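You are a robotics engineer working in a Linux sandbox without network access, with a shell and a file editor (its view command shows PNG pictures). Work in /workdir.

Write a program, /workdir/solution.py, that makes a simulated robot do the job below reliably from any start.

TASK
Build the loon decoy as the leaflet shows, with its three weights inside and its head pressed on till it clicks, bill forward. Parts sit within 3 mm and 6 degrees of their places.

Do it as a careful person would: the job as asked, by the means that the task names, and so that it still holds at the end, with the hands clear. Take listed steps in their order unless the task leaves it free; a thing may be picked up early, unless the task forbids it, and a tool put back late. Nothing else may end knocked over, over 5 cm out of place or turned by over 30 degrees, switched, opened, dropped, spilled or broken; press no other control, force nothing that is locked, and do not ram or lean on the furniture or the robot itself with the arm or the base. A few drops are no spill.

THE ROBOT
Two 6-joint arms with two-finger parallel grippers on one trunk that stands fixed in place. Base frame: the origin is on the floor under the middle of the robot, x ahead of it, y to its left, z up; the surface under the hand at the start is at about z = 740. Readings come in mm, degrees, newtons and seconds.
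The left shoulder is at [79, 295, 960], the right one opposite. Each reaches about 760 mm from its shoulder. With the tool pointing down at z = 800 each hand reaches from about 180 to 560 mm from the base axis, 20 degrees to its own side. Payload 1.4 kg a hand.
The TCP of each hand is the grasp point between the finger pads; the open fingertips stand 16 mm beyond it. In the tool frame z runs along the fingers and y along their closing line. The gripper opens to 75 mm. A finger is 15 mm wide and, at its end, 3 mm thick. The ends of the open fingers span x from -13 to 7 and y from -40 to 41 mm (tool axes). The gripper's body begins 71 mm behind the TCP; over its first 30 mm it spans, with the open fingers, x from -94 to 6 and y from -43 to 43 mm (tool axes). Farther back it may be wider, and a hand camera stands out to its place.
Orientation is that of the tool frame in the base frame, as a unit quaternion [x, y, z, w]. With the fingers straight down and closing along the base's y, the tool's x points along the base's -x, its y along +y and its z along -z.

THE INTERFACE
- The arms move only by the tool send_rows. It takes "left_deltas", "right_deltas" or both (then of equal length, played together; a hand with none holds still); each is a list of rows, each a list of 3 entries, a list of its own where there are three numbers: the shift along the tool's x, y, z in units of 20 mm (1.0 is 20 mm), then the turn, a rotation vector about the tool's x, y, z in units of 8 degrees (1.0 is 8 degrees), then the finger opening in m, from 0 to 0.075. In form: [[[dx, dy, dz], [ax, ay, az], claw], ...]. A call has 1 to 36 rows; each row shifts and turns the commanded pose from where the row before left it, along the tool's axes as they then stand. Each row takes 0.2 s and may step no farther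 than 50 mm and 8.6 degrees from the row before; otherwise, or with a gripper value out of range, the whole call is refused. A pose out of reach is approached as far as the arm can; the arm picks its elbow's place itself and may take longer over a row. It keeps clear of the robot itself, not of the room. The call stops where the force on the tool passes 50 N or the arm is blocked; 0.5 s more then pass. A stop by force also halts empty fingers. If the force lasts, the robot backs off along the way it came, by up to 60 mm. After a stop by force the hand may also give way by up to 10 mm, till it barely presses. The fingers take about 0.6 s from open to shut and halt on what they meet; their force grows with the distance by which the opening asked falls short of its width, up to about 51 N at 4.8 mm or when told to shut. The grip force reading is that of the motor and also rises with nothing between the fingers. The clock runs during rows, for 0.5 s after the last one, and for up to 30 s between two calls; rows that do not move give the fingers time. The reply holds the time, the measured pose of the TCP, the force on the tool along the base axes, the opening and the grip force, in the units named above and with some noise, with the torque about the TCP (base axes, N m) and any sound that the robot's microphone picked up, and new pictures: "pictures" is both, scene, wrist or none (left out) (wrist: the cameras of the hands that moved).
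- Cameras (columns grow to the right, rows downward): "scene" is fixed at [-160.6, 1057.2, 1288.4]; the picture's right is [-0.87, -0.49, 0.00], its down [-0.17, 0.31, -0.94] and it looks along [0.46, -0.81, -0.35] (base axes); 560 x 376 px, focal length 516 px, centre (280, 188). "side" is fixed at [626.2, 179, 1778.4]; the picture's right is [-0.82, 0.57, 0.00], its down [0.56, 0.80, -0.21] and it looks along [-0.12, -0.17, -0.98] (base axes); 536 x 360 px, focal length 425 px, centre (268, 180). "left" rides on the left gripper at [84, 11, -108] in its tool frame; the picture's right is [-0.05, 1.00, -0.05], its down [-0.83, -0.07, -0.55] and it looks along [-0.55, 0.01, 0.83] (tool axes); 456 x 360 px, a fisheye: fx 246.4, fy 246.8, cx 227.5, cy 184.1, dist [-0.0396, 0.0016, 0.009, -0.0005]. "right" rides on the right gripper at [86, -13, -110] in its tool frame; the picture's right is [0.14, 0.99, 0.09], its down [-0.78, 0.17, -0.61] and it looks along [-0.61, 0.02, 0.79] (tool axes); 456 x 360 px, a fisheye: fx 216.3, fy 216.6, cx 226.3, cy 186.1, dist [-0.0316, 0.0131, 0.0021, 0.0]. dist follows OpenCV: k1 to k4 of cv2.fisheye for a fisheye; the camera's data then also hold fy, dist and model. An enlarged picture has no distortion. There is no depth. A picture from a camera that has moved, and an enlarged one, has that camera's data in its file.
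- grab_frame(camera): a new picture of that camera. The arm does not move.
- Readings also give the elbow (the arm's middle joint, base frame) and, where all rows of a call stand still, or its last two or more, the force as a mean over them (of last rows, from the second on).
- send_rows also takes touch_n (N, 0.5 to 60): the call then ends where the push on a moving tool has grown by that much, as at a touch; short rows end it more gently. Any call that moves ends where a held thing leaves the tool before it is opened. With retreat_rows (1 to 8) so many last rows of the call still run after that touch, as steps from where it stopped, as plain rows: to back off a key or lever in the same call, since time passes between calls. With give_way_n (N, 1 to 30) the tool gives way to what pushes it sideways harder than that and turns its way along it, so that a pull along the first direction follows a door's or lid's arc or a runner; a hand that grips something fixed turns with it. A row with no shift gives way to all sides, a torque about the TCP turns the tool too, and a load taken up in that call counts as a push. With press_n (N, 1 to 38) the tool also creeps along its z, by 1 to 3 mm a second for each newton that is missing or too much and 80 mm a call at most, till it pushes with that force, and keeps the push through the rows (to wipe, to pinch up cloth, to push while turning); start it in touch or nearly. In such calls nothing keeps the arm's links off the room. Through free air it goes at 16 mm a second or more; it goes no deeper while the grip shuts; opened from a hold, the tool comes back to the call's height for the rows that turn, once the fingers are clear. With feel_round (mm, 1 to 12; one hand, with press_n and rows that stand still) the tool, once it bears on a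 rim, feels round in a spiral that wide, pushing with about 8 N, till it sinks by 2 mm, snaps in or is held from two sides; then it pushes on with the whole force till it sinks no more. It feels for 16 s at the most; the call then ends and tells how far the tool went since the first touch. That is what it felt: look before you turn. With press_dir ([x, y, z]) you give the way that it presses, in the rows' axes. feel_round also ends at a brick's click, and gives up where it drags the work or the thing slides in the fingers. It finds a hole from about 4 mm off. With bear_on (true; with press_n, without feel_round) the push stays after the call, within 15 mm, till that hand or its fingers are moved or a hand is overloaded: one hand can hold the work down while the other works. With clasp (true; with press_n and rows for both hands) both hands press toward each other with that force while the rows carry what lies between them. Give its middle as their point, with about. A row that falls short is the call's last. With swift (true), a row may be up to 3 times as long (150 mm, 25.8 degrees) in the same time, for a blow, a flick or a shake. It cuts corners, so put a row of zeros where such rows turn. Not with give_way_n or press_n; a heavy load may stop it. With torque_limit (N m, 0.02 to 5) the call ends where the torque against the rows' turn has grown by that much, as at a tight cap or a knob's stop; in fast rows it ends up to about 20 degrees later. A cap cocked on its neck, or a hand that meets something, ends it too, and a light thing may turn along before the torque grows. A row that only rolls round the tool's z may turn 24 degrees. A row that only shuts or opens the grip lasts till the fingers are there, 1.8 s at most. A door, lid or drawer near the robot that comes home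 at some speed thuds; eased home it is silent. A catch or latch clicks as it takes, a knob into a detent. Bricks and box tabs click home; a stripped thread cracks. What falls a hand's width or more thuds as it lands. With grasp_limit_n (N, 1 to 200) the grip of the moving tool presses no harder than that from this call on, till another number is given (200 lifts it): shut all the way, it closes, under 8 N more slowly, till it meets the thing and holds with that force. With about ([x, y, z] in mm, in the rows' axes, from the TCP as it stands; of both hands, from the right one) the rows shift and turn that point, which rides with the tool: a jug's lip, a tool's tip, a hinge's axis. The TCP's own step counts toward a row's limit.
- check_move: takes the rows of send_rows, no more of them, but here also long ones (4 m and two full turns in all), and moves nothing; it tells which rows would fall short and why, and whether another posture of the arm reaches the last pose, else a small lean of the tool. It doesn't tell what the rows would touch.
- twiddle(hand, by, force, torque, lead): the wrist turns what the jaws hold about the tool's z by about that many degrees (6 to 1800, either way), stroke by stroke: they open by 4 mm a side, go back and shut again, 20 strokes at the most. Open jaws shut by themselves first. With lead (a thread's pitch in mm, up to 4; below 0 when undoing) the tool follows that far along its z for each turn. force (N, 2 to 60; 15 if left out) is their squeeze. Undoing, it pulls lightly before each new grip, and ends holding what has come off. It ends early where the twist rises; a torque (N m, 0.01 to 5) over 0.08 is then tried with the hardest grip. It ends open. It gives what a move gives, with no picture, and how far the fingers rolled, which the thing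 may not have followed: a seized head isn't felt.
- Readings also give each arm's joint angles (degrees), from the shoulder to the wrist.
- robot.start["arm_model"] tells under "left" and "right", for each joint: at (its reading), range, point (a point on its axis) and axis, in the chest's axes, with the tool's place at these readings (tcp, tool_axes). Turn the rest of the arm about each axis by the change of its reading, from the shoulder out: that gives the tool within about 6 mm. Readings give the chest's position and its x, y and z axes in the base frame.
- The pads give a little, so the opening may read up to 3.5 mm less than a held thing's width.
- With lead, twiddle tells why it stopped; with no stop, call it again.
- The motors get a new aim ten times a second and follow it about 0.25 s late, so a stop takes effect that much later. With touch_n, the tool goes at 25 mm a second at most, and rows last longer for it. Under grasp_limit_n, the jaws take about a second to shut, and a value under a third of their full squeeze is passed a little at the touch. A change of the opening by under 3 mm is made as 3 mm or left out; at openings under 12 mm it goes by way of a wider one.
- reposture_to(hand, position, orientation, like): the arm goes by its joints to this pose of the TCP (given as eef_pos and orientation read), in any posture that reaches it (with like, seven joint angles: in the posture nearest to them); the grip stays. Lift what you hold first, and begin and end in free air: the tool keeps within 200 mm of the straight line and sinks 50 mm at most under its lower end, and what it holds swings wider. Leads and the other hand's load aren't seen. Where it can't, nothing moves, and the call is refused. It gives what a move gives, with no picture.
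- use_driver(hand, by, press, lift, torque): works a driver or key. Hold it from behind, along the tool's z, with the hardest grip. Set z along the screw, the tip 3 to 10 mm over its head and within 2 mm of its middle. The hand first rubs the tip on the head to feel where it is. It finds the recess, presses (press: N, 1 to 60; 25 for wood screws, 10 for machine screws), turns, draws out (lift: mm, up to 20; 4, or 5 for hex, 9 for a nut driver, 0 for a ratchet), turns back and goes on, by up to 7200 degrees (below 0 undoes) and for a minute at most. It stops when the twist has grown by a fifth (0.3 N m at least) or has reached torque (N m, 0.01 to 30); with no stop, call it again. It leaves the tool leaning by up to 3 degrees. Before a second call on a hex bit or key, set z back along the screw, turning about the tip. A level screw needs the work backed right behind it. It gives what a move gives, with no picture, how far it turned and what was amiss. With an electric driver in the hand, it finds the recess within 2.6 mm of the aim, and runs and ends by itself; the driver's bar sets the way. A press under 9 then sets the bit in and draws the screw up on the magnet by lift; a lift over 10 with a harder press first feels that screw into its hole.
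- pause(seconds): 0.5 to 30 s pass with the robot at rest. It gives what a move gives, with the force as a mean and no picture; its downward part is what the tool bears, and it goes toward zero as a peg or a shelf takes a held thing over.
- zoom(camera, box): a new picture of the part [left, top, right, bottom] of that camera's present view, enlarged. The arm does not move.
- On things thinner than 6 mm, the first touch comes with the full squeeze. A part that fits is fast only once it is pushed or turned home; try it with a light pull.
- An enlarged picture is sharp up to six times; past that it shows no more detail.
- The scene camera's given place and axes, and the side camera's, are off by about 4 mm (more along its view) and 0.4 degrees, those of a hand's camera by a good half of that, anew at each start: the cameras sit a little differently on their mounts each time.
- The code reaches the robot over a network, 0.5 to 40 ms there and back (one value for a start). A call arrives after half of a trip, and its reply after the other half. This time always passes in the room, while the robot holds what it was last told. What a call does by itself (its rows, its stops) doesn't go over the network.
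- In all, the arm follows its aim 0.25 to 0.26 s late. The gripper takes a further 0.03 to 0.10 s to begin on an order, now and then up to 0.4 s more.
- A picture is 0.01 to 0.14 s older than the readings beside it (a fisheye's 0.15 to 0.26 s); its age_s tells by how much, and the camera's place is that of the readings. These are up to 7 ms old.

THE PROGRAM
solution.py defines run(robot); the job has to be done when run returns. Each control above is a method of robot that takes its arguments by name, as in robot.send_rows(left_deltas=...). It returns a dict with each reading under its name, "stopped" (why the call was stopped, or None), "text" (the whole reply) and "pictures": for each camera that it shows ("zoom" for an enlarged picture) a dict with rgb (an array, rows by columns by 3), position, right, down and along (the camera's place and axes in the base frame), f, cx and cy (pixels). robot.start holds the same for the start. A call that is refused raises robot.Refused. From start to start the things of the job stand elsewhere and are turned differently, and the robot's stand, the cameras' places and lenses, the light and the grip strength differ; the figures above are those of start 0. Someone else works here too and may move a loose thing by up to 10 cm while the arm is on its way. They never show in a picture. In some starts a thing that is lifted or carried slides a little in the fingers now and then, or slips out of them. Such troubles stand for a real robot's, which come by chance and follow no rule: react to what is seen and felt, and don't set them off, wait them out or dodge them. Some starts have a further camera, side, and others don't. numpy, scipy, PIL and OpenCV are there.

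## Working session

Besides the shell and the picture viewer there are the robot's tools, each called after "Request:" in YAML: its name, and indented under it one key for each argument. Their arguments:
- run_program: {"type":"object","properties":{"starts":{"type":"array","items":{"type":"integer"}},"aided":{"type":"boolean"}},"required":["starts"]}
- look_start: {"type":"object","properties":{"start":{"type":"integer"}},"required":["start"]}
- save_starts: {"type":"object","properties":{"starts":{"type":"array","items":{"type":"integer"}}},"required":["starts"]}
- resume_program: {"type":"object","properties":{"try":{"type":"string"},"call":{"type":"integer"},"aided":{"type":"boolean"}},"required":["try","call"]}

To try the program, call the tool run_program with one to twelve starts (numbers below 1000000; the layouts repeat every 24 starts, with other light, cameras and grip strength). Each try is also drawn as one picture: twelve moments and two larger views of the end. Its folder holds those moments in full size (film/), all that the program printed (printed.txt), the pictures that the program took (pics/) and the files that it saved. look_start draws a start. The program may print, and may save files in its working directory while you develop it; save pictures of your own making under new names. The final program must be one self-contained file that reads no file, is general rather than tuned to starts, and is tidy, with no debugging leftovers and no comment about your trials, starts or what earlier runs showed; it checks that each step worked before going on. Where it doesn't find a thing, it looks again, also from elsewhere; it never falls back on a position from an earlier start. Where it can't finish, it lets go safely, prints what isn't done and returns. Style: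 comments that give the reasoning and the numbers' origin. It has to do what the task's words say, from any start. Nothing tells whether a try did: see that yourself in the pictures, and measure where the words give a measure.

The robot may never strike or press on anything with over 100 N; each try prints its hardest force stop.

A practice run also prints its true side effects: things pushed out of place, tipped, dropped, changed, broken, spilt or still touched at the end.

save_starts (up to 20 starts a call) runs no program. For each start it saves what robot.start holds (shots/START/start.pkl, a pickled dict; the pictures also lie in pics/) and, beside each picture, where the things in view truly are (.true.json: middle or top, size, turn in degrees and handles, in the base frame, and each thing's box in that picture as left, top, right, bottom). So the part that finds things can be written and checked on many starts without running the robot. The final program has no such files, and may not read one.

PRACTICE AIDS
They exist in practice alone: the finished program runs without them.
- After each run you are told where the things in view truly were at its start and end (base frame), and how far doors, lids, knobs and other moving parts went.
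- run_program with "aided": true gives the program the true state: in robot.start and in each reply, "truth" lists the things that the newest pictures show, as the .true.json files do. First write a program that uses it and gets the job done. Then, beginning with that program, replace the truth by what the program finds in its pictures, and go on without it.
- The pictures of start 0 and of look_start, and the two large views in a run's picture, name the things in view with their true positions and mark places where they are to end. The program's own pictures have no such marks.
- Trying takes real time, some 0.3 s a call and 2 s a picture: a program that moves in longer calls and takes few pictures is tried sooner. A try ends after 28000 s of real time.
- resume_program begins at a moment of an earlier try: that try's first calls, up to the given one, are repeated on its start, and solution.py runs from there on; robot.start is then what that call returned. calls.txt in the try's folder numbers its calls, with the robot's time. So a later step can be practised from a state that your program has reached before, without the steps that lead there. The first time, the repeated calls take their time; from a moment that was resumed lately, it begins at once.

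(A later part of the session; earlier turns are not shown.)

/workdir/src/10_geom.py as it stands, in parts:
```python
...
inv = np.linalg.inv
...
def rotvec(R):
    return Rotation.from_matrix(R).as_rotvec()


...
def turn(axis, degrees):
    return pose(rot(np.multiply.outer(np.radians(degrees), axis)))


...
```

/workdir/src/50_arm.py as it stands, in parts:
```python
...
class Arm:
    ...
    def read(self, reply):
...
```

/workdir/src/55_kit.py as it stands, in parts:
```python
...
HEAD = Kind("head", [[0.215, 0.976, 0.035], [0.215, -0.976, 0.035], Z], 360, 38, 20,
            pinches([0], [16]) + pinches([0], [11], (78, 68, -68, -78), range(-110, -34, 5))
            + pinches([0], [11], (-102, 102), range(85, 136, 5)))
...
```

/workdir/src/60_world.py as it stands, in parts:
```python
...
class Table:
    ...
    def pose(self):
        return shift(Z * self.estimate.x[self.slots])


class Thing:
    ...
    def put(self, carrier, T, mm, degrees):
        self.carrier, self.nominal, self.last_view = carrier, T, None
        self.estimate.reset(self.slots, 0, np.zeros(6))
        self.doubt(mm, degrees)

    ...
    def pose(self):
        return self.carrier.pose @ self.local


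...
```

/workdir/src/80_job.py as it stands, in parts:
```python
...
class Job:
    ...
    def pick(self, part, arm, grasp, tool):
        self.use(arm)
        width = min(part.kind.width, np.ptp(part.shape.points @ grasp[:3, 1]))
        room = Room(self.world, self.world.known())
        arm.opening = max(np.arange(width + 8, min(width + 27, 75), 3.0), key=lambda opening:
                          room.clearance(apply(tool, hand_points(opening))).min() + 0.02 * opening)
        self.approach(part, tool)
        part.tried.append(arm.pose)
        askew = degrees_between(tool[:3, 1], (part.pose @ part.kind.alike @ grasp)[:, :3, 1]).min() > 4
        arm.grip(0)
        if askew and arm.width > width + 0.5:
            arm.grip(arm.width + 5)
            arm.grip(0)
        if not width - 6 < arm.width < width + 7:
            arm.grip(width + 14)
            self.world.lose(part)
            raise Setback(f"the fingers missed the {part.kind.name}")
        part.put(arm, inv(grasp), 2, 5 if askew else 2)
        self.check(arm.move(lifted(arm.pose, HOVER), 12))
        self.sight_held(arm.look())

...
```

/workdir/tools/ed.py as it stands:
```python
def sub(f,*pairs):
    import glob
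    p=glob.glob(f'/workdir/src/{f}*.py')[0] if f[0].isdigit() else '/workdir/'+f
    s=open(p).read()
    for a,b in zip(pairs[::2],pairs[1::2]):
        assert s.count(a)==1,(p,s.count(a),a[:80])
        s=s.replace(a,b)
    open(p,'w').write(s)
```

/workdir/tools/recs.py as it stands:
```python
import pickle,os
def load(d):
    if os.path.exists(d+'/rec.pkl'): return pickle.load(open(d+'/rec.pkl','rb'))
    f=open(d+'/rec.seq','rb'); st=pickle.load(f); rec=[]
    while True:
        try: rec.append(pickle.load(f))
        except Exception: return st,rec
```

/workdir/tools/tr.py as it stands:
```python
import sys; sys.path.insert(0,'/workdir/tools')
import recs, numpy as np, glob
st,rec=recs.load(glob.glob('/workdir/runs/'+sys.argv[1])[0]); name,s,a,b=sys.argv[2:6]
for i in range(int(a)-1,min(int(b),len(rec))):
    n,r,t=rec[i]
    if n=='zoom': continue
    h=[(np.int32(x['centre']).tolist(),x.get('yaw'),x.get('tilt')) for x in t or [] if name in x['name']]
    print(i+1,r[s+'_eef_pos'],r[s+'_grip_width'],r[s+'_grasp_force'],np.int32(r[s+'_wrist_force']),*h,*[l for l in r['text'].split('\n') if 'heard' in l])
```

View /workdir/v/a.png

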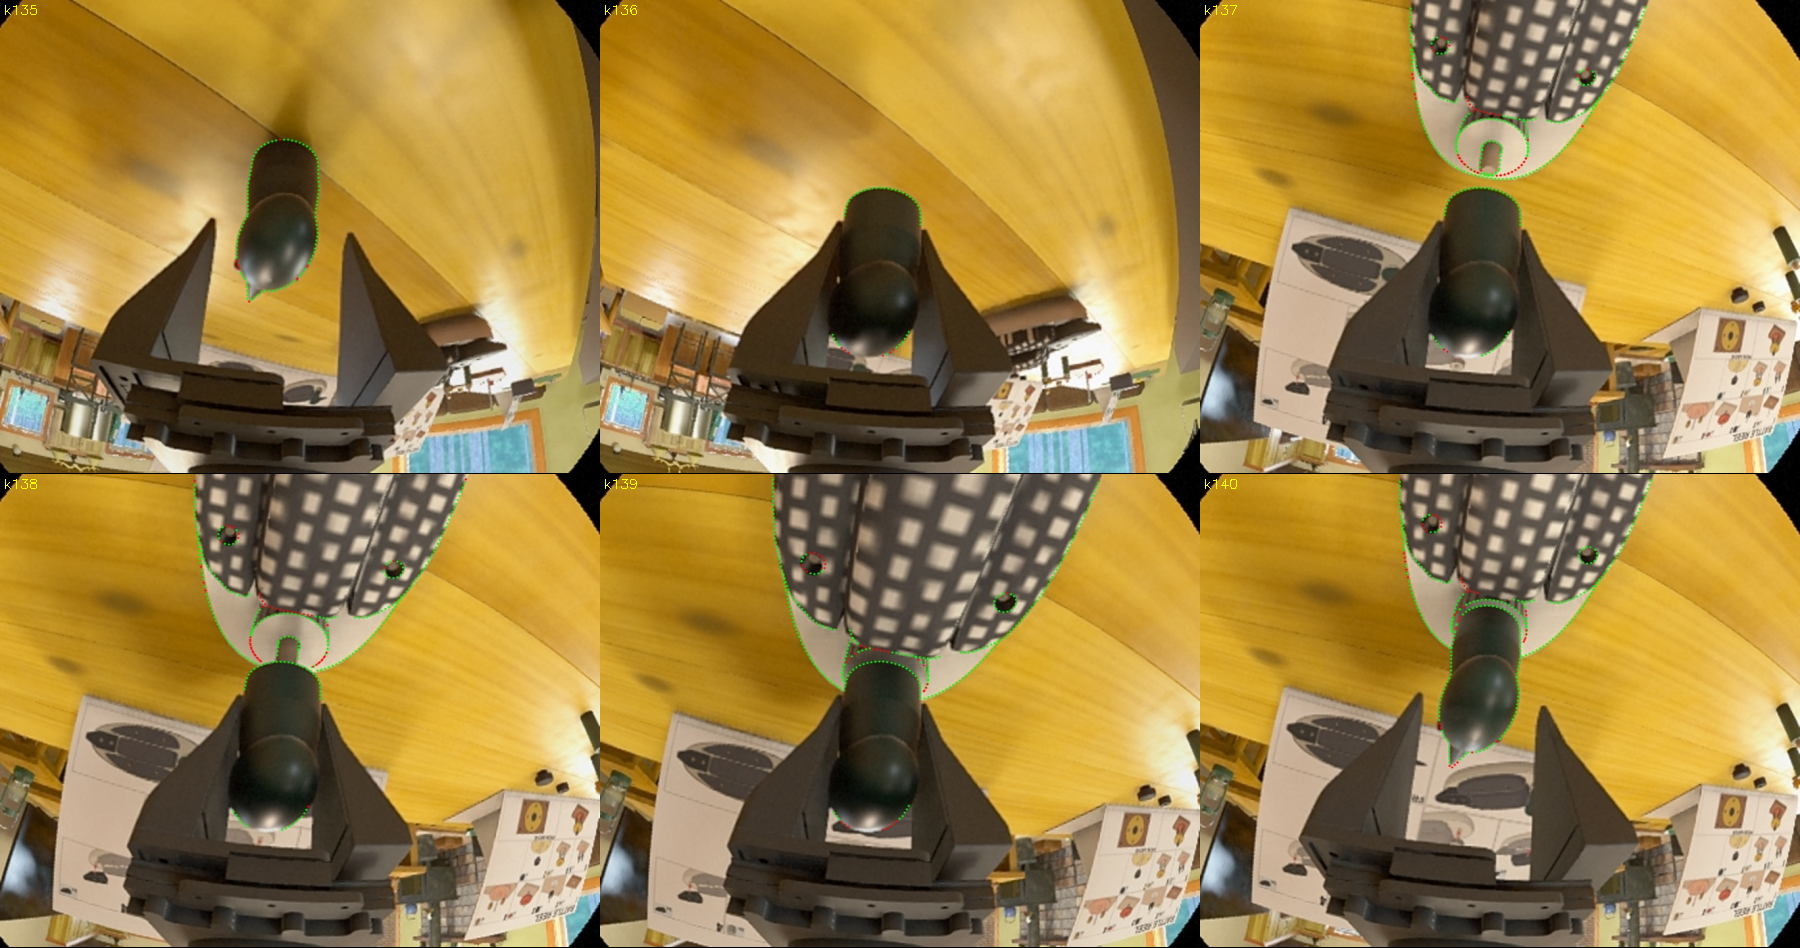

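```bash
cd /workdir && python3 - <<'E'
exec(open('tools/ed.py').read())
sub('80','''        part.put(arm, inv(grasp), 2, 5 if askew else 2)
''','''        if part.kind is HEAD:  # the neck is round, so the pads don't change where the bill points
            twist = rotvec((inv(part.pose) @ part.tried[-1] @ inv(grasp))[:3, :3])[2]
            grasp, askew = turn(Z, np.degrees(twist)) @ grasp, askew and part.pose[2, 2] < 0.8
        part.put(arm, inv(grasp), 2, 5 if askew else 2)
''')
E
for s in 230 231 233; do echo == $s; awk '/ADVANCE back/{f=1} /ADVANCE head/{f=0} f' runs/044_start$s/log.txt | awk '/insert/{g=1} /SEATED/{print;g=0} g' | cut -c1-150; done
```

```text
== 230
  insert tool [379.  52. 832.] yaw 9 tilt 25 slack 60 [c377 cpu88]
      k128 hull mm0 sup 0.81 sh 0.40 sur 1.0 [-0.2 -1.2  0.3] [-0.4  0.2  0. ]
      k129 hull mm0 sup 0.82 sh 0.36 sur 0.6 [ 0.4  0.1 -0.1] [-0.1 -0.1  0.2]
    ! stopped in row 5 (left hand): touch
    ! stopped in row 3 (left hand): touch
    reach False [ 0.3 -1.5 19.9] in hull [ 2.3 -1.5 65.6] F [-0.2, 0.5, 0.4]
      k130 hull mm0 sup 0.74 sh 0.35 sur 1.0 [ 0.6 -0.4  0.8] [-0.1 -0.1 -0.1]
      k130 hull mm25 sup 0.73 sh 0.35 sur 0.9 [ 0.6 -0.4  0.8] [-0.1 -0.1 -0.1]
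      k130 hull mm25L sup 0.72 sh 0.35 sur 0.7 [ 0.6 -0.4  0.8] [-0.1 -0.1 -0. ]
      k131 back mm0 sup 0.93 sh 0.44 sur 2.0 [-0.3 -1.3  0.1] [ 0.8 -0.  -1.5]
      k131 hull mm0 sup 0.74 sh 0.35 sur 0.4 [-0.3  0.   0.4] [-0.  -0.1  0. ]
      k131 hull mm25 sup 0.75 sh 0.35 sur 0.4 [-0.3  0.   0.4] [-0.  -0.1 -0. ]
      k131 hull mm25L sup 0.73 sh 0.35 sur 0.4 [-0.3  0.   0.4] [-0.1 -0.   0. ]
      k132 hull mm0 sup 0.74 sh 0.36 sur 0.7 [-0.5  0.1  0.1] [-0.2  0.1 -0. ]
      k132 hull mm25 sup 0.72 sh 0.36 sur 0.7 [-0.5  0.1  0.1] [-0.2  0.1 -0. ]
      k132 hull mm25L sup 0.73 sh 0.36 sur 0.5 [-0.5  0.1  0. ] [-0.2  0.2 -0. ]
    reach True [-0.1  0.5  0.2] in hull [ 1.8  0.7 45.6] F [-0.1, -0.6, 0.7]
      k133 hull mm0 sup 0.76 sh 0.36 sur 1.6 [-0.4 -0.2 -0.8] [-0.2 -0.3  0. ]
      k133 hull mm25 sup 0.76 sh 0.36 sur 1.6 [-0.4 -0.2 -0.8] [-0.2 -0.3  0. ]
      k133 hull mm25L sup 0.79 sh 0.36 sur 1.2 [-0.4 -0.2 -0.8] [-0.2 -0.4 -0. ]
ADVANCE back [c408 cpu92]
      k134 hull mm0 sup 0.78 sh 0.41 sur 0.6 [ 0.2 -0.7  0.3] [-0.2  0.  -0.1]
      k134 back mm0 sup 0.72 sh 0.26 sur 0.6 [0.9 0.1 0.7] [-0.4  1.2 -0.8]
      k134 back mm10 sup 0.73 sh 0.30 sur 1.9 [0.9 1.9 0.9] [-2.1  0.8 -3.9]
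      k134 back mm10L sup 0.48 sh 0.49 sur 1.1 [ 2.  12.8  0.4] [ 0.3 -0.4  8.2]
      k135 back mm0 sup 0.77 sh 0.27 sur 0.9 [ 1.  -0.3  0.1] [-0.8  0.4 -0.8]
      k135 back mm15 sup 0.57 sh 0.44 sur 2.7 [ 1.  -3.2  0.5] [2.9 0.1 4.3]
      k135 back mm15L sup 0.37 sh 0.45 sur 1.0 [ 5.4 -6.1  2.5] [ 0.6  0.3 -0.5]
    misfit 0.88
  SEATED back [ 0.4 -0.5  0.5] [c410 cpu92]
  insert tool [317.  42. 806.] yaw 160 tilt 1 slack 16 [c424 cpu94]
      k140 collar mm0 sup 0.86 sh 0.81 sur 0.3 [-0.2 -0.   0.3] [-0.  -0.1 -0.3]
      k140 hull mm0 sup 0.81 sh 0.46 sur 1.6 [-1.8  2.9  2.3] [ 0.6 -0.3  0.2]
      k141 collar mm0 sup 0.88 sh 0.80 sur 0.2 [-0.2 -0.   0.3] [-0.1 -0.1 -0.3]
      k141 hull mm0 sup 0.89 sh 0.43 sur 1.1 [-0.4  1.1  0.9] [ 0.4 -0.1  0.1]
    reach True [0.6 0.5 0.8] in hull [-94.3   0.5  40.3] F [-0.1, -0.3, 1.6]
      k142 hull mm0 sup 0.82 sh 0.53 sur 1.5 [ 1.2 -1.1  0.6] [ 0.3 -0.1 -0.7]
      k142 collar mm0 sup 0.80 sh 0.62 sur 0.7 [-0.1  0.1  0.5] [-0.3 -0.2 -0.2]
ADVANCE collar [c438 cpu95]
      k143 hull mm0 sup 0.86 sh 0.51 sur 1.3 [-0.9  1.1  1.2] [ 0.2 -0.2  0.3]
      k143 collar mm0 sup 0.85 sh 0.87 sur 0.6 [ 0.1 -0.5  0.1] [-0.5 -0.4  0.5]
    misfit 0.80
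  SEATED collar [0.1 0.5 0.2] [c439 cpu95]
== 231
  insert tool [326. 117. 829.] yaw 25 tilt 11 slack 51 [c336 cpu96]
      k127 back mm0 sup 0.63 sh 0.44 sur 1.8 [ 0.7 -0.3 -2.5] [ 0.2 -0.7 -0.1]
      k127 back mm20 sup 0.89 sh 0.44 sur 4.0 [-0.  -0.6 -3.5] [ 0.   3.9 -0.4]
      k127 hull mm0 sup 0.70 sh 0.39 sur 1.8 [ 0.7  1.7 -0.8] [ 0.1 -0.5  0.4]
      k127 hull mm25 sup 0.72 sh 0.39 sur 1.9 [ 0.7  1.9 -1. ] [ 0.2 -0.6  0.3]
      k127 hull mm25L sup 0.72 sh 0.39 sur 0.9 [ 0.7  1.6 -0.6] [-0.3 -0.5  0.4]
      k128 hull mm0 sup 0.70 sh 0.36 sur 1.6 [ 0.2  0.3 -0.7] [-0.1 -0.6 -0.1]
      k128 hull mm25 sup 0.70 sh 0.36 sur 1.6 [ 0.2  0.3 -0.7] [-0.1 -0.6 -0.1]
      k128 hull mm25L sup 0.72 sh 0.35 sur 1.5 [ 0.4  0.4 -0.9] [-0.2 -0.8 -0.2]
    ! stopped in row 4 (left hand): touch
    ! stopped in row 3 (left hand): touch
    reach False [ 1.1 -0.6 23.2] in hull [ 1.2  1.3 65.7] F [-0.7, 1.1, 1.4]
      k129 hull mm0 sup 0.71 sh 0.35 sur 1.6 [-0.8 -0.3  0. ] [-0.  -0.5  0.4]
      k129 hull mm25 sup 0.71 sh 0.35 sur 1.5 [-0.9 -0.4 -0. ] [-0.  -0.5  0.4]
      k129 hull mm25L sup 0.71 sh 0.35 sur 1.2 [-0.8 -0.3 -0. ] [-0.1 -0.6  0.4]
      k130 back mm0 sup 0.74 sh 0.45 sur 0.3 [ 0.  -0.1  0. ] [ 0.   0.6 -0.3]
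      k130 back mm20 sup 0.48 sh 0.39 sur 4.2 [13.4  0.2  6.1] [ 0.2 30.7 -0.7]
      k130 back mm20L sup 0.55 sh 0.47 sur 2.8 [17.4  3.4  7.8] [-4.6 25.6 -1.6]
      k131 back mm0 sup 0.94 sh 0.46 sur 0.9 [-0.2 -0.1  0. ] [-0.7 -0.2 -0.4]
      k130 hull mm0 sup 0.69 sh 0.35 sur 0.8 [ 0. -0.  0.] [ 0.1 -0.3  0. ]
      k130 hull mm25 sup 0.69 sh 0.35 sur 0.8 [ 0. -0.  0.] [ 0.1 -0.3  0. ]
      k130 hull mm25L sup 0.71 sh 0.35 sur 0.8 [ 0.   0.1 -0.1] [ 0.  -0.4 -0. ]
      k132 hull mm0 sup 0.73 sh 0.35 sur 1.1 [ 0.2 -0.3 -0.1] [-0.2 -0.3 -0. ]
      k132 hull mm25 sup 0.73 sh 0.35 sur 1.1 [ 0.2 -0.3 -0.1] [-0.2 -0.3 -0. ]
      k132 hull mm25L sup 0.75 sh 0.35 sur 1.0 [ 0.3 -0.3 -0.1] [-0.3 -0.4 -0.1]
    reach True [-0.1  0.2  1.9] in hull [ 2.  -0.3 44.4] F [-0.3, 0.1, 1.0]
      k133 hull mm0 sup 0.79 sh 0.37 sur 1.0 [ 0.9 -0.1 -0.5] [-0.1 -0.3 -0.3]
ADVANCE back [c371 cpu101]
      k134 hull mm0 sup 0.76 sh 0.39 sur 1.9 [-1.  -0.1  0.8] [-0.1  0.8  0. ]
      k134 hull mm25 sup 0.74 sh 0.39 sur 1.9 [-1.1 -0.1  0.8] [-0.1  0.8  0.1]
      k134 hull mm25L sup 0.75 sh 0.39 sur 1.5 [-1.1 -0.1  0.7] [0.  0.9 0. ]
      k134 back mm0 sup 0.57 sh 0.25 sur 0.6 [-0.2  0.3  0.6] [ 0.1 -0.1  1.3]
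      k134 back mm10 sup 0.55 sh 0.26 sur 0.5 [-0.2  0.3  0.6] [-0.  -0.1  0.9]
      k134 back mm10L sup 0.64 sh 0.50 sur 0.4 [ 0.8 -5.5  0.3] [-0.   0.4  0.9]
      k135 back mm0 sup 0.84 sh 0.24 sur 0.7 [-0.9  0.7  0.6] [-0.7 -0.9  0.1]
    misfit 0.81
  SEATED back [ 0.2 -0.3  0.3] [c373 cpu102]
  insert tool [444. 176. 803.] yaw 56 tilt 24 slack 28 [c393 cpu104]
      k139 collar mm0 sup 0.96 sh 0.80 sur 1.2 [ 0.4 -0.3 -0.9] [-0.4 -0.7 -0.3]
      k139 hull mm0 sup 0.78 sh 0.57 sur 2.4 [ 1.9 -3.3 -1.1] [-0.5  0.2 -0.4]
      k139 hull mm25 sup 0.77 sh 0.57 sur 2.3 [ 1.9 -3.3 -1.2] [-0.4  0.2 -0.4]
      k139 hull mm25L sup 0.82 sh 0.57 sur 0.6 [ 1.9 -3.3 -0.8] [-0.2  0.3 -0.3]
      k140 collar mm0 sup 0.89 sh 0.80 sur 1.3 [ 0.5 -0.4 -1.2] [-0.4 -0.6 -0.1]
      k140 hull mm0 sup 0.78 sh 0.54 sur 1.4 [-0.3 -0.4  1.1] [ 0.  -0.2  0.3]
    reach True [-0.1 -0.5  1.4] in hull [-94.7   0.3  40.8] F [0.3, -0.1, 1.8]
      k141 hull mm0 sup 0.85 sh 0.63 sur 1.1 [ 1.2 -0.1 -0.8] [-0.3  0.3 -0.4]
      k141 collar mm0 sup 0.77 sh 0.67 sur 1.4 [ 0.6 -0.1 -1.2] [-0.2 -1.  -0.2]
ADVANCE collar [c410 cpu106]
      k142 hull mm0 sup 0.79 sh 0.63 sur 1.1 [ 0.2 -0.1  1.3] [ 0.  -0.   0.2]
      k142 collar mm0 sup 0.80 sh 0.87 sur 0.7 [ 0.5 -0.3 -0.1] [-0.2 -0.9 -0.1]
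    misfit 0.85
  SEATED collar [-0.5 -0.1  0.2] [c411 cpu106]
== 233
  insert tool [391. -47. 832.] yaw 19 tilt 32 slack 23 [c350 cpu58]
      k94 hull mm0 sup 0.27 sh 0.42 sur 0.9 [-1.  -0.8 -0.2] [-0.4 -0.1 -0.5]
      k94 hull mm25 sup 0.31 sh 0.41 sur 2.6 [6.9 1.5 0.8] [ 0.3 -0.4 -1.3]
      k94 hull mm25L sup 0.71 sh 0.44 sur 1.6 [ 7.3  9.  -0.6] [  0.2  -0.  -15.9]
      k95 hull mm0 sup 0.72 sh 0.37 sur 1.8 [ 1.4  0.5 -1. ] [ 0.4 -0.6  0.5]
      k95 hull mm25 sup 0.72 sh 0.36 sur 1.8 [ 1.4  0.5 -1. ] [ 0.5 -0.6  0.5]
      k95 hull mm25L sup 0.72 sh 0.37 sur 1.3 [ 1.5  0.5 -0.9] [ 0.5 -0.7  0.6]
      k96 hull mm0 sup 0.72 sh 0.37 sur 1.5 [-0.9 -0.8 -0.5] [ 0.  -0.3  0.3]
      k96 hull mm25 sup 0.72 sh 0.37 sur 1.5 [-0.9 -0.8 -0.5] [ 0.1 -0.3  0.3]
      k96 hull mm25L sup 0.73 sh 0.37 sur 0.8 [-0.9 -0.8 -0.5] [ 0.1 -0.3  0.4]
      k97 hull mm0 sup 0.69 sh 0.37 sur 1.6 [-0.8 -1.1 -0.3] [ 0.1 -0.4  0.2]
      k97 hull mm25 sup 0.69 sh 0.37 sur 1.6 [-0.8 -1.1 -0.3] [ 0.1 -0.4  0.2]
      k97 hull mm25L sup 0.70 sh 0.37 sur 1.0 [-0.8 -1.1 -0.3] [ 0.3 -0.4  0.2]
    ! stopped in row 4 (left hand): touch
    ! stopped in row 4 (left hand): touch
    reach False [-0.   1.2 21.1] in hull [ 1.9 -1.3 66.7] F [-2.5, 3.0, 0.6]
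      k98 hull mm0 sup 0.72 sh 0.36 sur 1.1 [-0.3  0.6  0.5] [ 0.2 -0.2  0. ]
      k98 hull mm25 sup 0.72 sh 0.36 sur 1.1 [-0.3  0.6  0.5] [ 0.2 -0.2  0. ]
      k98 hull mm25L sup 0.70 sh 0.36 sur 0.9 [-0.2  0.6  0.5] [ 0.3 -0.3  0. ]
      k99 back mm0 sup 0.60 sh 0.42 sur 1.2 [-0.  -0.8 -0.1] [ 1.   0.6 -0.7]
      k99 back mm20 sup 0.30 sh 0.43 sur 1.2 [-3.7 -0.3 -1.4] [ 0.1 -3.3 -0.8]
      k99 back mm20L sup 0.78 sh 0.39 sur 2.1 [-6.9 -2.6 -1.1] [ 1.8 -3.3 -3.8]
      k100 back mm0 sup 0.82 sh 0.46 sur 4.3 [-0.4 -3.1  0.1] [ 1.5  0.2 -2.2]
      k99 hull mm0 sup 0.72 sh 0.36 sur 0.7 [ 0.3 -0.   0.3] [ 0.1 -0.2  0. ]
      k99 hull mm25 sup 0.71 sh 0.36 sur 0.7 [ 0.3 -0.   0.3] [ 0.1 -0.2 -0. ]
      k99 hull mm25L sup 0.73 sh 0.36 sur 0.7 [0.4 0.  0.2] [ 0.2 -0.3 -0. ]
      k101 hull mm0 sup 0.71 sh 0.36 sur 0.8 [ 0.  -0.2  0.4] [ 0.1 -0.1  0.1]
      k101 hull mm25 sup 0.71 sh 0.36 sur 0.8 [ 0.  -0.2  0.4] [ 0.1 -0.1  0.1]
      k101 hull mm25L sup 0.70 sh 0.36 sur 0.6 [ 0.  -0.2  0.4] [ 0.2 -0.1  0.1]
    ! stopped in row 6 (left hand): touch
    reach False [ 1.4  0.6 10.2] in hull [ 0.3 -0.5 56. ] F [-2.9, 1.4, 10.5]
      k102 hull mm0 sup 0.70 sh 0.34 sur 1.1 [0.7 0.1 0.8] [ 0.3 -0.1  0. ]
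      k102 hull mm25 sup 0.70 sh 0.34 sur 1.1 [0.7 0.1 0.8] [ 0.3 -0.1  0. ]
      k102 hull mm25L sup 0.71 sh 0.34 sur 1.1 [0.7 0.1 0.7] [ 0.4 -0.2  0. ]
      k103 back mm0 sup 0.83 sh 0.46 sur 1.2 [ 0.2 -0.6 -0.5] [ 0.1  0.9 -1. ]
      k103 hull mm0 sup 0.70 sh 0.35 sur 0.9 [ 0.6 -0.   0.5] [ 0.2 -0.1  0. ]
      k103 hull mm25 sup 0.70 sh 0.35 sur 0.9 [ 0.6 -0.   0.5] [ 0.2 -0.1  0. ]
      k103 hull mm25L sup 0.70 sh 0.35 sur 0.9 [ 0.6 -0.   0.5] [ 0.4 -0.1  0.1]
      k104 hull mm0 sup 0.71 sh 0.37 sur 1.6 [ 1.8  0.5 -0.3] [ 0.3 -0.1 -0.2]
      k104 hull mm25 sup 0.70 sh 0.36 sur 1.6 [ 1.8  0.5 -0.3] [ 0.3 -0.1 -0.1]
      k104 hull mm25L sup 0.72 sh 0.36 sur 0.6 [ 1.8  0.5 -0.3] [ 0.3 -0.1 -0.2]
      k105 hull mm0 sup 0.75 sh 0.36 sur 1.2 [ 1.1  0.5 -0. ] [ 0.3 -0.1 -0. ]
      k105 hull mm25 sup 0.75 sh 0.36 sur 1.2 [ 1.1  0.5 -0. ] [ 0.3 -0.1 -0. ]
      k105 hull mm25L sup 0.76 sh 0.36 sur 0.7 [ 1.2  0.6 -0.1] [ 0.3 -0.1 -0.1]
      k106 hull mm0 sup 0.82 sh 0.34 sur 0.7 [ 0.5  0.2 -0. ] [ 0.2 -0.1  0.1]
    reach True [0.5 0.1 1.2] in hull [ 4.3  0.9 46.7] F [1.4, -1.7, -0.5]
      k107 hull mm0 sup 0.82 sh 0.37 sur 0.6 [0.4 0.1 0.3] [ 0.2 -0.1  0.2]
ADVANCE back [c427 cpu67]
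      k108 hull mm0 sup 0.83 sh 0.39 sur 1.6 [ 0.  -0.1  0.8] [-0.1  0.5 -0.3]
      k108 back mm0 sup 0.72 sh 0.24 sur 0.7 [-0.4 -1.  -0.4] [ 1.3 -0.5 -0.7]
      k108 back mm10 sup 0.82 sh 0.22 sur 0.7 [-0.5 -0.7 -0.5] [ 1.  -0.5 -1.1]
    misfit 0.86
  SEATED back [ 0.1  0.3 -0.6] [c428 cpu68]
  insert tool [515. -32. 803.] yaw 6 tilt 19 slack 34 [c441 cpu68]
      k112 collar mm0 sup 0.75 sh 0.80 sur 0.7 [ 0.  -0.   0.3] [0.  0.2 0.1]
      k112 hull mm0 sup 0.93 sh 0.47 sur 1.7 [1.8 0.1 1.9] [-0.4  0.4  0.2]
      k113 collar mm0 sup 0.92 sh 0.79 sur 0.8 [0.3 0.  0. ] [ 0.2  0.3 -0.4]
      k113 hull mm0 sup 0.94 sh 0.42 sur 0.7 [0.4 0.3 0.2] [ 0.   0.  -0.2]
    ! stopped in row 4 (right hand): touch
    ! stopped in row 4 (right hand): touch
    reach False [-1.2 -0.7 37.8] in hull [-93.5   0.9  77.3] F [2.7, 0.5, 0.8]
      k114 hull mm0 sup 0.96 sh 0.42 sur 0.5 [ 0.1 -0.6  0.5] [-0.   0.1 -0. ]
      k115 collar mm0 sup 0.90 sh 0.79 sur 0.4 [0.2 0.1 0.1] [ 0.3  0.4 -0.2]
      k115 hull mm0 sup 0.95 sh 0.42 sur 0.3 [ 0.  -0.1  0.3] [0. 0. 0.]
      k116 collar mm0 sup 0.90 sh 0.79 sur 0.2 [ 0.  0. -0.] [ 0.1  0.  -0.1]
      k116 hull mm0 sup 0.94 sh 0.42 sur 0.9 [ 0.4 -0.7  0.1] [-0.1  0.   0.1]
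      k117 collar mm0 sup 0.93 sh 0.79 sur 0.2 [-0.1  0.   0.1] [ 0.   0.1 -0.1]
      k117 hull mm0 sup 0.96 sh 0.41 sur 1.0 [ 0.4 -0.8 -0. ] [-0.1  0.   0.1]
      k118 collar mm0 sup 0.91 sh 0.79 sur 0.2 [-0.1 -0.   0.1] [ 0.   0.  -0.1]
      k118 hull mm0 sup 0.94 sh 0.41 sur 0.3 [ 0.  -0.2  0.1] [-0.  -0.   0.1]
    reach True [ 0.5  0.5 -0.3] in hull [-95.8  -0.5  39.2] F [-3.4, -2.1, 4.6]
      k119 hull mm0 sup 0.93 sh 0.41 sur 1.1 [ 0.5 -0.7 -0.9] [0.1 0.1 0. ]
      k119 collar mm0 sup 0.89 sh 0.25 sur 0.4 [-0.6  0.   0.4] [ 0.1  0.  -0. ]
ADVANCE collar [c492 cpu70]
      k120 hull mm0 sup 0.87 sh 0.44 sur 1.5 [-0.4  0.2  1.5] [-0.1  0.2  0. ]
      k120 collar mm0 sup 0.62 sh 0.66 sur 0.9 [-0.1  0.3  1.6] [ 0.6 -1.8 -0.3]
      k120 collar mm10 sup 0.62 sh 0.66 sur 0.9 [-0.1  0.3  1.6] [ 0.6 -1.9 -0.3]
      k120 collar mm10L sup 0.60 sh 0.67 sur 0.8 [0.1 0.4 1.5] [ 0.8 -2.  -1.6]
      k121 collar mm0 sup 0.66 sh 0.64 sur 0.6 [0.6 0.3 0.1] [ 0.3 -0.3 -1.1]
      k121 collar mm15 sup 0.66 sh 0.64 sur 0.6 [0.5 0.3 0.1] [ 0.3 -0.3 -0.8]
      k121 collar mm15L sup 0.66 sh 0.64 sur 0.6 [ 0.7  0.4 -0. ] [ 0.4 -0.5  7.5]
    misfit 1.03
      k122 hull mm0 sup 0.85 sh 0.62 sur 1.6 [ 1.7 -0.6  1.8] [-0.5 -0.2  0.6]
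      k122 collar mm0 sup 0.64 sh 0.85 sur 0.7 [ 0.5  0.8 -0.9] [-0.1 -1.1  0. ]
      k122 collar mm10 sup 0.64 sh 0.85 sur 0.7 [ 0.5  0.8 -0.9] [-0.1 -1.1  0. ]
      k122 collar mm10L sup 0.53 sh 0.86 sur 2.4 [-0.3 -0.4  4. ] [-0.9 -6.7  0.3]
      k123 collar mm0 sup 0.70 sh 0.72 sur 1.0 [ 0.7  1.1 -1.2] [ 0.3 -0.6 -1.4]
      k123 collar mm15 sup 0.70 sh 0.72 sur 1.0 [ 0.7  1.1 -1.2] [ 0.3 -0.6 -1.5]
      k123 collar mm15L sup 0.69 sh 0.72 sur 1.1 [ 0.7  1.1 -1.3] [  0.4  -0.5 -12.4]
    misfit 0.97
  SEATED collar [-0.1 -0.6  0.1] [c499 cpu73]
```

```bash
cd /workdir && python3 tools/tr.py 044_start233 hull left 330 352 | cut -c1-150;  python3 tools/tr.py 044_start233 back left 345 352 | cut -c1-150; awk '/ADVANCE back/{f=1} /insert/{if(f)exit} f' runs/044_start233/log.txt | cut -c1-150
```

```text
330 [326.9, -56.2, 804.8] 38.1 55.5 [0 0 3] ([423, -27, 779], -158.0, 0)
331 [326.6, -56.3, 804.8] 38.1 54.9 [0 0 2] ([423, -27, 779], -158.0, 0)
332 [326.1, -56.4, 804.8] 46.2 0.1 [ 0 -1  0] ([423, -27, 779], -158.0, 0)
333 [326.1, -56.4, 804.8] 46.2 0.0 [0 0 1] ([423, -27, 779], -158.0, 0)
334 [326.6, -57.4, 855.1] 46.2 0.1 [ 2 -3  0] ([423, -27, 779], -158.0, 0)
335 [326.6, -57.4, 855.6] 46.2 0.1 [ 2 -2  0] ([423, -27, 779], -158.0, 0)
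336 [644.2, 191.3, 849.8] 67.2 0.1 [5 0 0] ([423, -27, 779], -158.0, 0)
337 [648.1, 188.6, 848.9] 67.2 0.0 [1 1 0] ([423, -27, 779], -158.0, 0)
338 [647.7, 188.9, 848.1] 67.2 0.0 [1 0 0] ([423, -27, 779], -158.0, 0)
340 [643.0, 187.3, 817.1] 67.2 0.2 [-3  0  0] ([423, -27, 779], -158.0, 0)
341 [645.5, 186.2, 818.7] 67.2 0.1 [-2  1  0] ([423, -27, 779], -158.0, 0)
342 [645.5, 186.2, 818.8] 67.2 0.2 [0 0 0] ([423, -27, 779], -158.0, 0)
343 [646.3, 187.1, 813.9] 67.2 0.1 [-4  0  0] ([423, -27, 779], -158.0, 0)
344 [646.3, 188.2, 811.4] 67.2 0.0 [1 0 1] ([423, -27, 779], -158.0, 0)
345 [646.9, 188.1, 784.7] 67.2 0.0 [-1  0  1] ([423, -27, 779], -158.0, 0)
346 [647.4, 188.0, 782.1] 67.2 0.0 [-7  0  1] ([423, -27, 779], -158.0, 0)
347 [648.3, 188.5, 782.7] 41.6 54.9 [6 0 2] ([423, -27, 779], -158.0, 0)
348 [647.9, 188.5, 844.7] 41.6 54.5 [-2  0  0] ([423, -27, 779], -158.0, 0)
349 [648.0, 188.1, 845.2] 41.6 54.4 [-2  0  0] ([423, -27, 779], -158.0, 0)
351 [392.4, -36.3, 882.0] 41.6 54.4 [-1  1 -1] ([420, -39, 779], -173.0, 0)
352 [393.5, -37.2, 885.2] 41.6 54.3 [ 0  0 -1] ([420, -39, 779], -173.0, 0)
345 [646.9, 188.1, 784.7] 67.2 0.0 [-1  0  1] ([662, 154, 763], -67.0, 0)
346 [647.4, 188.0, 782.1] 67.2 0.0 [-7  0  1] ([662, 154, 763], -67.0, 0)
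347 [648.3, 188.5, 782.7] 41.6 54.9 [6 0 2] ([666, 154, 763], -63.0, 0)
348 [647.9, 188.5, 844.7] 41.6 54.5 [-2  0  0] ([667, 154, 821], -63.0, 1)
349 [648.0, 188.1, 845.2] 41.6 54.4 [-2  0  0] ([668, 154, 822], -63.0, 0)
351 [392.4, -36.3, 882.0] 41.6 54.4 [-1  1 -1] ([423, -31, 858], 17.0, 4)
352 [393.5, -37.2, 885.2] 41.6 54.3 [ 0  0 -1] ([425, -31, 861], 17.0, 3)
ADVANCE back [c335 cpu53]
  pick left [664. 151. 740.] yaw 113 tilt 0 | tool [648. 183. 785.] yaw -62 tilt 36 roll 7 pad [-30.    0.   32.5] slack 17 [c335 cpu56]
      k89 tips mm8 sup 0.83 sh 1.00 sur 0.1 [-0.  0. -0.] [ 0. -0. -0.]
      k89 hull mm0 sup 0.70 sh 0.73 sur 1.4 [1.3 0.4 0.3] [ 0.2  0.6 -0.4]
      k89 hull mm25 sup 0.71 sh 0.73 sur 1.5 [1.2 0.3 0.4] [ 0.2  0.6 -0.4]
      k89 hull mm25L sup 0.70 sh 0.72 sur 1.0 [ 1.6 -6.4  2. ] [-0.   0.  -4.5]
      k89 back mm0 sup 0.74 sh 1.00 sur 1.2 [0.7 0.8 0.7] [ 0.2 -0.2  0.2]
      k89 back mm25 sup 0.75 sh 1.00 sur 1.2 [0.7 0.8 0.7] [ 0.2 -0.2  0.2]
      k89 back mm25L sup 0.77 sh 1.00 sur 1.1 [0.9 0.7 0.9] [ 0.3 -0.3  0.3]
      k90 back mm0 sup 0.94 sh 1.00 sur 1.8 [1.2 0.7 1.1] [ 0.4 -0.3  0.2]
      k91 back mm0 sup 0.78 sh 1.00 sur 1.3 [-0.2 -1.1 -0.8] [ 0.  -0.2 -0.2]
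    reach True [ 0.5  0.1 -0.8] F [-7.4, 0.7, 1.5]
      k92 back mm0 sup 0.73 sh 0.82 sur 2.4 [ 1.2 -0.4 -2.1] [-6.6 -2.9 -1. ]
      k92 back mm20 sup 0.54 sh 0.88 sur 1.7 [ 0.7 -1.3 -2.1] [-2.6 -2.2 -0.4]
      k92 back mm20L sup 0.55 sh 0.88 sur 0.9 [ 1.6 -1.2 -2.6] [-1.5 -2.7  0.2]
      k93 back mm0 sup 0.63 sh 0.85 sur 2.6 [ 0.7 -1.  -1.8] [-7.  -2.7 -2. ]
      k93 back mm15 sup 0.68 sh 0.96 sur 8.4 [  4.9  -0.9 -18.6] [-2.4 10.9  0.5]
      k93 back mm15L sup 0.49 sh 0.92 sur 2.0 [ -2.9   0.4 -16.5] [-1.5 12.4 -0.5]
    width 41.6
```

```bash
cd /workdir && cat tools/at.py tools/recs.py src/10_geom.py src/40_chain.py; grep -n "def hand_points" -A22 src/20_shapes.py
```

```text
# at(run,N): state of a recorded run after N calls, with its objects rebound to the present sources
import sys,os,pickle,glob,numpy as np
np.set_printoptions(precision=1,suppress=True,linewidth=200)
class Stop(BaseException): pass
def at(run,N,new=True):
    d=sorted(glob.glob(f'/workdir/runs/*{run}'))[-1]
    G={}; src=open(d+'/solution.py').read()
    if '\nINJ=dict' in src: exec(src.replace("open('log.txt','w')","open('/dev/null','w')"),G); G['run']=G['_run']; G['_flush']=lambda:G['_S'].update(view=None,fits=[])
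    else: exec(src.split('# ---- dev instr')[0],G)
    st,rec=__import__('recs').load(d); c=[0]; jobs=[]
    class R:
        start=st; Refused=StopIteration
        def __getattr__(s,n):
            def f(**k):
                if c[0]>=N: raise Stop
                m,r,t=rec[c[0]]; c[0]+=1; assert m==n,(c,m,n); return r
            return f
    init=G['Job'].__init__
    def i2(s,*a): jobs.append(s); init(s,*a)
    G['Job'].__init__=i2; G['print']=lambda *a:0
    try: G['run'](R())
    except Stop: pass
    job=jobs[0]; del G['print']
    if new:
        if new is True: exec(''.join(open(f).read() for f in sorted(glob.glob('/workdir/src/[1-9]*.py'))),G)
        else: G=new
        w=job.world; kinds={k.name:k for k,_ in G['STEPS']}; kinds['hull']=G['HULL']; kinds['dowel']=G['DOWEL']
        for o in [job,w,w.table,w.estimate,w.fingertips]+w.things+w.arms+[a.chain for a in w.arms]+[v for _,_,v in w.overviews]: o.__class__=G[type(o).__name__]
        for t in w.things:
            t.kind=kinds[t.kind.name]
            if t is not w.decoy: t.shape=t.kind.shape
    return job,G,rec
def truth(rec,N):
    out={}
    for n,r,t in rec[:N]:
        for x in t or []: out[x['name'],tuple(x['centre'])]=x
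    return out
import pickle,os
def load(d):
    if os.path.exists(d+'/rec.pkl'): return pickle.load(open(d+'/rec.pkl','rb'))
    f=open(d+'/rec.seq','rb'); st=pickle.load(f); rec=[]
    while True:
        try: rec.append(pickle.load(f))
        except Exception: return st,rec
import functools
import itertools
import re

import cv2
import numpy as np
from numpy.lib.stride_tricks import sliding_window_view
from scipy import ndimage
from scipy.spatial import ConvexHull
from scipy.spatial.transform import Rotation

# ---------------------------------------------------------------------------
# Geometry. Lengths are in mm; a pose is a 4 x 4 matrix.
# ---------------------------------------------------------------------------
X, Y, Z = np.eye(3)
inv = np.linalg.inv


def norm(v):
    return np.linalg.norm(v, axis=-1)


def unit(v):
    v = np.asarray(v, float)
    return v / np.maximum(norm(v), 1e-12)[..., None]


def dot(a, b):
    return np.sum(a * b, axis=-1)


def rot(vector):
    return Rotation.from_rotvec(vector).as_matrix()


def rotvec(R):
    return Rotation.from_matrix(R).as_rotvec()


def pose(R=np.eye(3), p=(0, 0, 0)):
    """A pose, or a stack of poses, from rotations and positions."""
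    R, p = np.asarray(R, float), np.asarray(p, float)
    T = np.zeros(np.broadcast_shapes(R.shape[:-2], p.shape[:-1]) + (4, 4))
    T[..., :3, :3], T[..., :3, 3], T[..., 3, 3] = R, p, 1
    return T


def turn(axis, degrees):
    return pose(rot(np.multiply.outer(np.radians(degrees), axis)))


def shift(p):
    return pose(p=p)


def apply(T, points):
    return points @ T[:3, :3].T + T[:3, 3]


def spin(v, axis, angle):
    """Vectors v turned about a unit axis by angles in radians."""
    c, s = np.cos(angle)[..., None], np.sin(angle)[..., None]
    return v * c + np.cross(axis, v) * s + axis * dot(axis, v)[..., None] * (1 - c)


def angle_about(axis, a, b):
    return np.arctan2(dot(axis, np.cross(a, b)), dot(a, b) - dot(a, axis) * dot(b, axis))


def degrees_between(a, b):
    return np.degrees(np.arccos(np.clip(dot(unit(a), unit(b)), -1, 1)))


def nudged(T, step, pivot):
    """T after a step (shift, rotation vector) given in T's own axes about a pivot of its own."""
    R = rot(step[3:])
    return T @ pose(R, step[:3] + pivot - R @ pivot)


def step_between(A, B, pivot):
    """The step that nudged() needs to get from A to B."""
    M = inv(A) @ B
    return np.r_[apply(M, pivot) - pivot, rotvec(M[:3, :3])]


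def between(A, B, share):
    """The pose, or poses, at this share of the straight way from A to B."""
    way, swing = (B - A)[:3, 3], rotvec(A[:3, :3].T @ B[:3, :3])
    return pose(A[:3, :3] @ rot(np.multiply.outer(share, swing)),
                A[:3, 3] + np.multiply.outer(share, way))


def sigmas_of(mm, degrees):
    return np.r_[np.broadcast_to(mm, 3), np.broadcast_to(degrees, 3)]


def spread(mm, degrees, axes=np.eye(3)):
    """Covariance of a step, from standard deviations along and about the columns of axes."""
    both = np.kron(np.eye(2), axes)
    return both @ np.diag(sigmas_of(mm, np.radians(degrees)) ** 2) @ both.T


# ---------------------------------------------------------------------------
# An arm's kinematics: a turret, three parallel joints, the wrist's yaw and the roll.
# ---------------------------------------------------------------------------
class Chain:
    def __init__(self, start, side):
        model, real = start["arm_model"][side], [0, 1, 3, 4, 5, 6]  # the third joint is fixed
        chest = pose(np.array(start["chest axes"]).T, start["chest position"])
        self.at, self.range = np.array(model["at"])[real], np.array(model["range"])[real]
        self.point = apply(chest, np.array(model["point"])[real])
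        self.axis = unit(np.array(model["axis"])[real] @ chest[:3, :3].T)
        self.home = chest @ pose(np.array(model["tool_axes"]).T, model["tcp"])
        self.home[:3, :3] = rot(rotvec(self.home[:3, :3]))
        self.wrist = self.point[5] + self.axis[5] * dot(self.point[4] - self.point[5], self.axis[5])

    def forward(self, joints):
        """The tool's pose at these joint angles (degrees)."""
        T = np.eye(4)
        for point, axis, change in zip(self.point, self.axis, np.moveaxis(joints - self.at, -1, 0)):
            R = turn(axis, change)[..., :3, :3]
            T = T @ pose(R, point - R @ point)
        return T @ self.home

    def inverse(self, T):
        """Joint angles for tool poses, and by how many mm the arm could still stretch there."""
        p, a, level = self.point, self.axis, self.axis[1]
        change = T[..., :3, :3] @ self.home[:3, :3].T
        wrist = T[..., :3, 3] + change @ (self.wrist - self.home[:3, 3]) - p[0]
        turret = angle_about(a[0], self.wrist - p[0], wrist)

        # With the turret turned back, the wrist's three angles follow from the tool's axes.
        wrist = p[0] + spin(wrist, a[0], -turret)
        roll_axis, yaw_axis = (spin(change @ a[i], a[0], -turret) for i in (5, 4))
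        yaw = np.arcsin(np.clip(dot(level, roll_axis), -1, 1)) - np.arcsin(dot(level, a[5]))
        yaw = yaw * np.sign(dot(level, np.cross(a[4], a[5])))
        pitch = angle_about(level, spin(a[5], a[4], yaw), roll_axis)
        roll = angle_about(a[5], a[4], spin(spin(yaw_axis, level, -pitch), a[4], -yaw))

        # Upper arm and forearm form a triangle with the line from shoulder to wrist.
        line = wrist + spin(p[3] - self.wrist, level, pitch) - p[1]
        upper, fore = p[2] - p[1], p[3] - p[2]
        bend = angle_about(level, upper, fore)
        cosine = (dot(line, line) - dot(upper, upper) - dot(fore, fore)) / 2 / norm(upper) / norm(fore)
        elbow = np.sign(bend) * np.arccos(np.clip(cosine, -1, 1)) - bend
        shoulder = angle_about(level, upper + spin(fore, level, elbow), line)
        angles = np.stack([turret, shoulder, elbow, pitch - shoulder - elbow, yaw, roll], -1)
        middle = self.range.mean(1)
        joints = (self.at + np.degrees(angles) - middle + 180) % 360 - 180 + middle
        return joints, norm(upper) + norm(fore) - norm(line)

    def slack(self, joints, stretch):
        """How far the arm is from its nearest limit, in degrees of a joint or mm of stretch."""
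        room = np.minimum(joints - self.range[:, 0], self.range[:, 1] - joints).min(-1)
        return np.minimum(room, stretch)


189:def hand_points(opening):
190-    """Points on the hand and its camera, in the tool's frame, to keep clear of things."""
191-    table = np.array(FINGER)
192-    points = []
193-    for z in (16, 11, 6, 1, -5, -11, -17, -24, -33, -42, -52):
194-        _, x0, x1, y0, y1 = (np.interp(-z, -table[:, 0], column) for column in table.T)
195-        xs = np.linspace(x0, x1, int((x1 - x0) / 11) + 2)
196-        points.append(box(xs, opening / 2 + np.array([y0, y1]), [z]))
197-    points.append(box((-94, -76), opening / 2 + np.array([2, 25]), [-54]))
198-    points.append(box(np.linspace(-90, 6, 6), (10, 30, 50), [-66]))
199-    points.append(box([-90], (10, 30, 50), [-92]))
200-    points.append(box((78, 106), (0, 25), (-102, -130)))
201-    points.append([(43, 0, -50), (64, 0, -80)])  # the camera's line of sight
202-    points.append(box((-80, -44, -8), (0, 36), (-120, -190)))
203-    points = np.vstack(points)
204-    return np.vstack([points, points * [1, -1, 1]])
205-
206-
```

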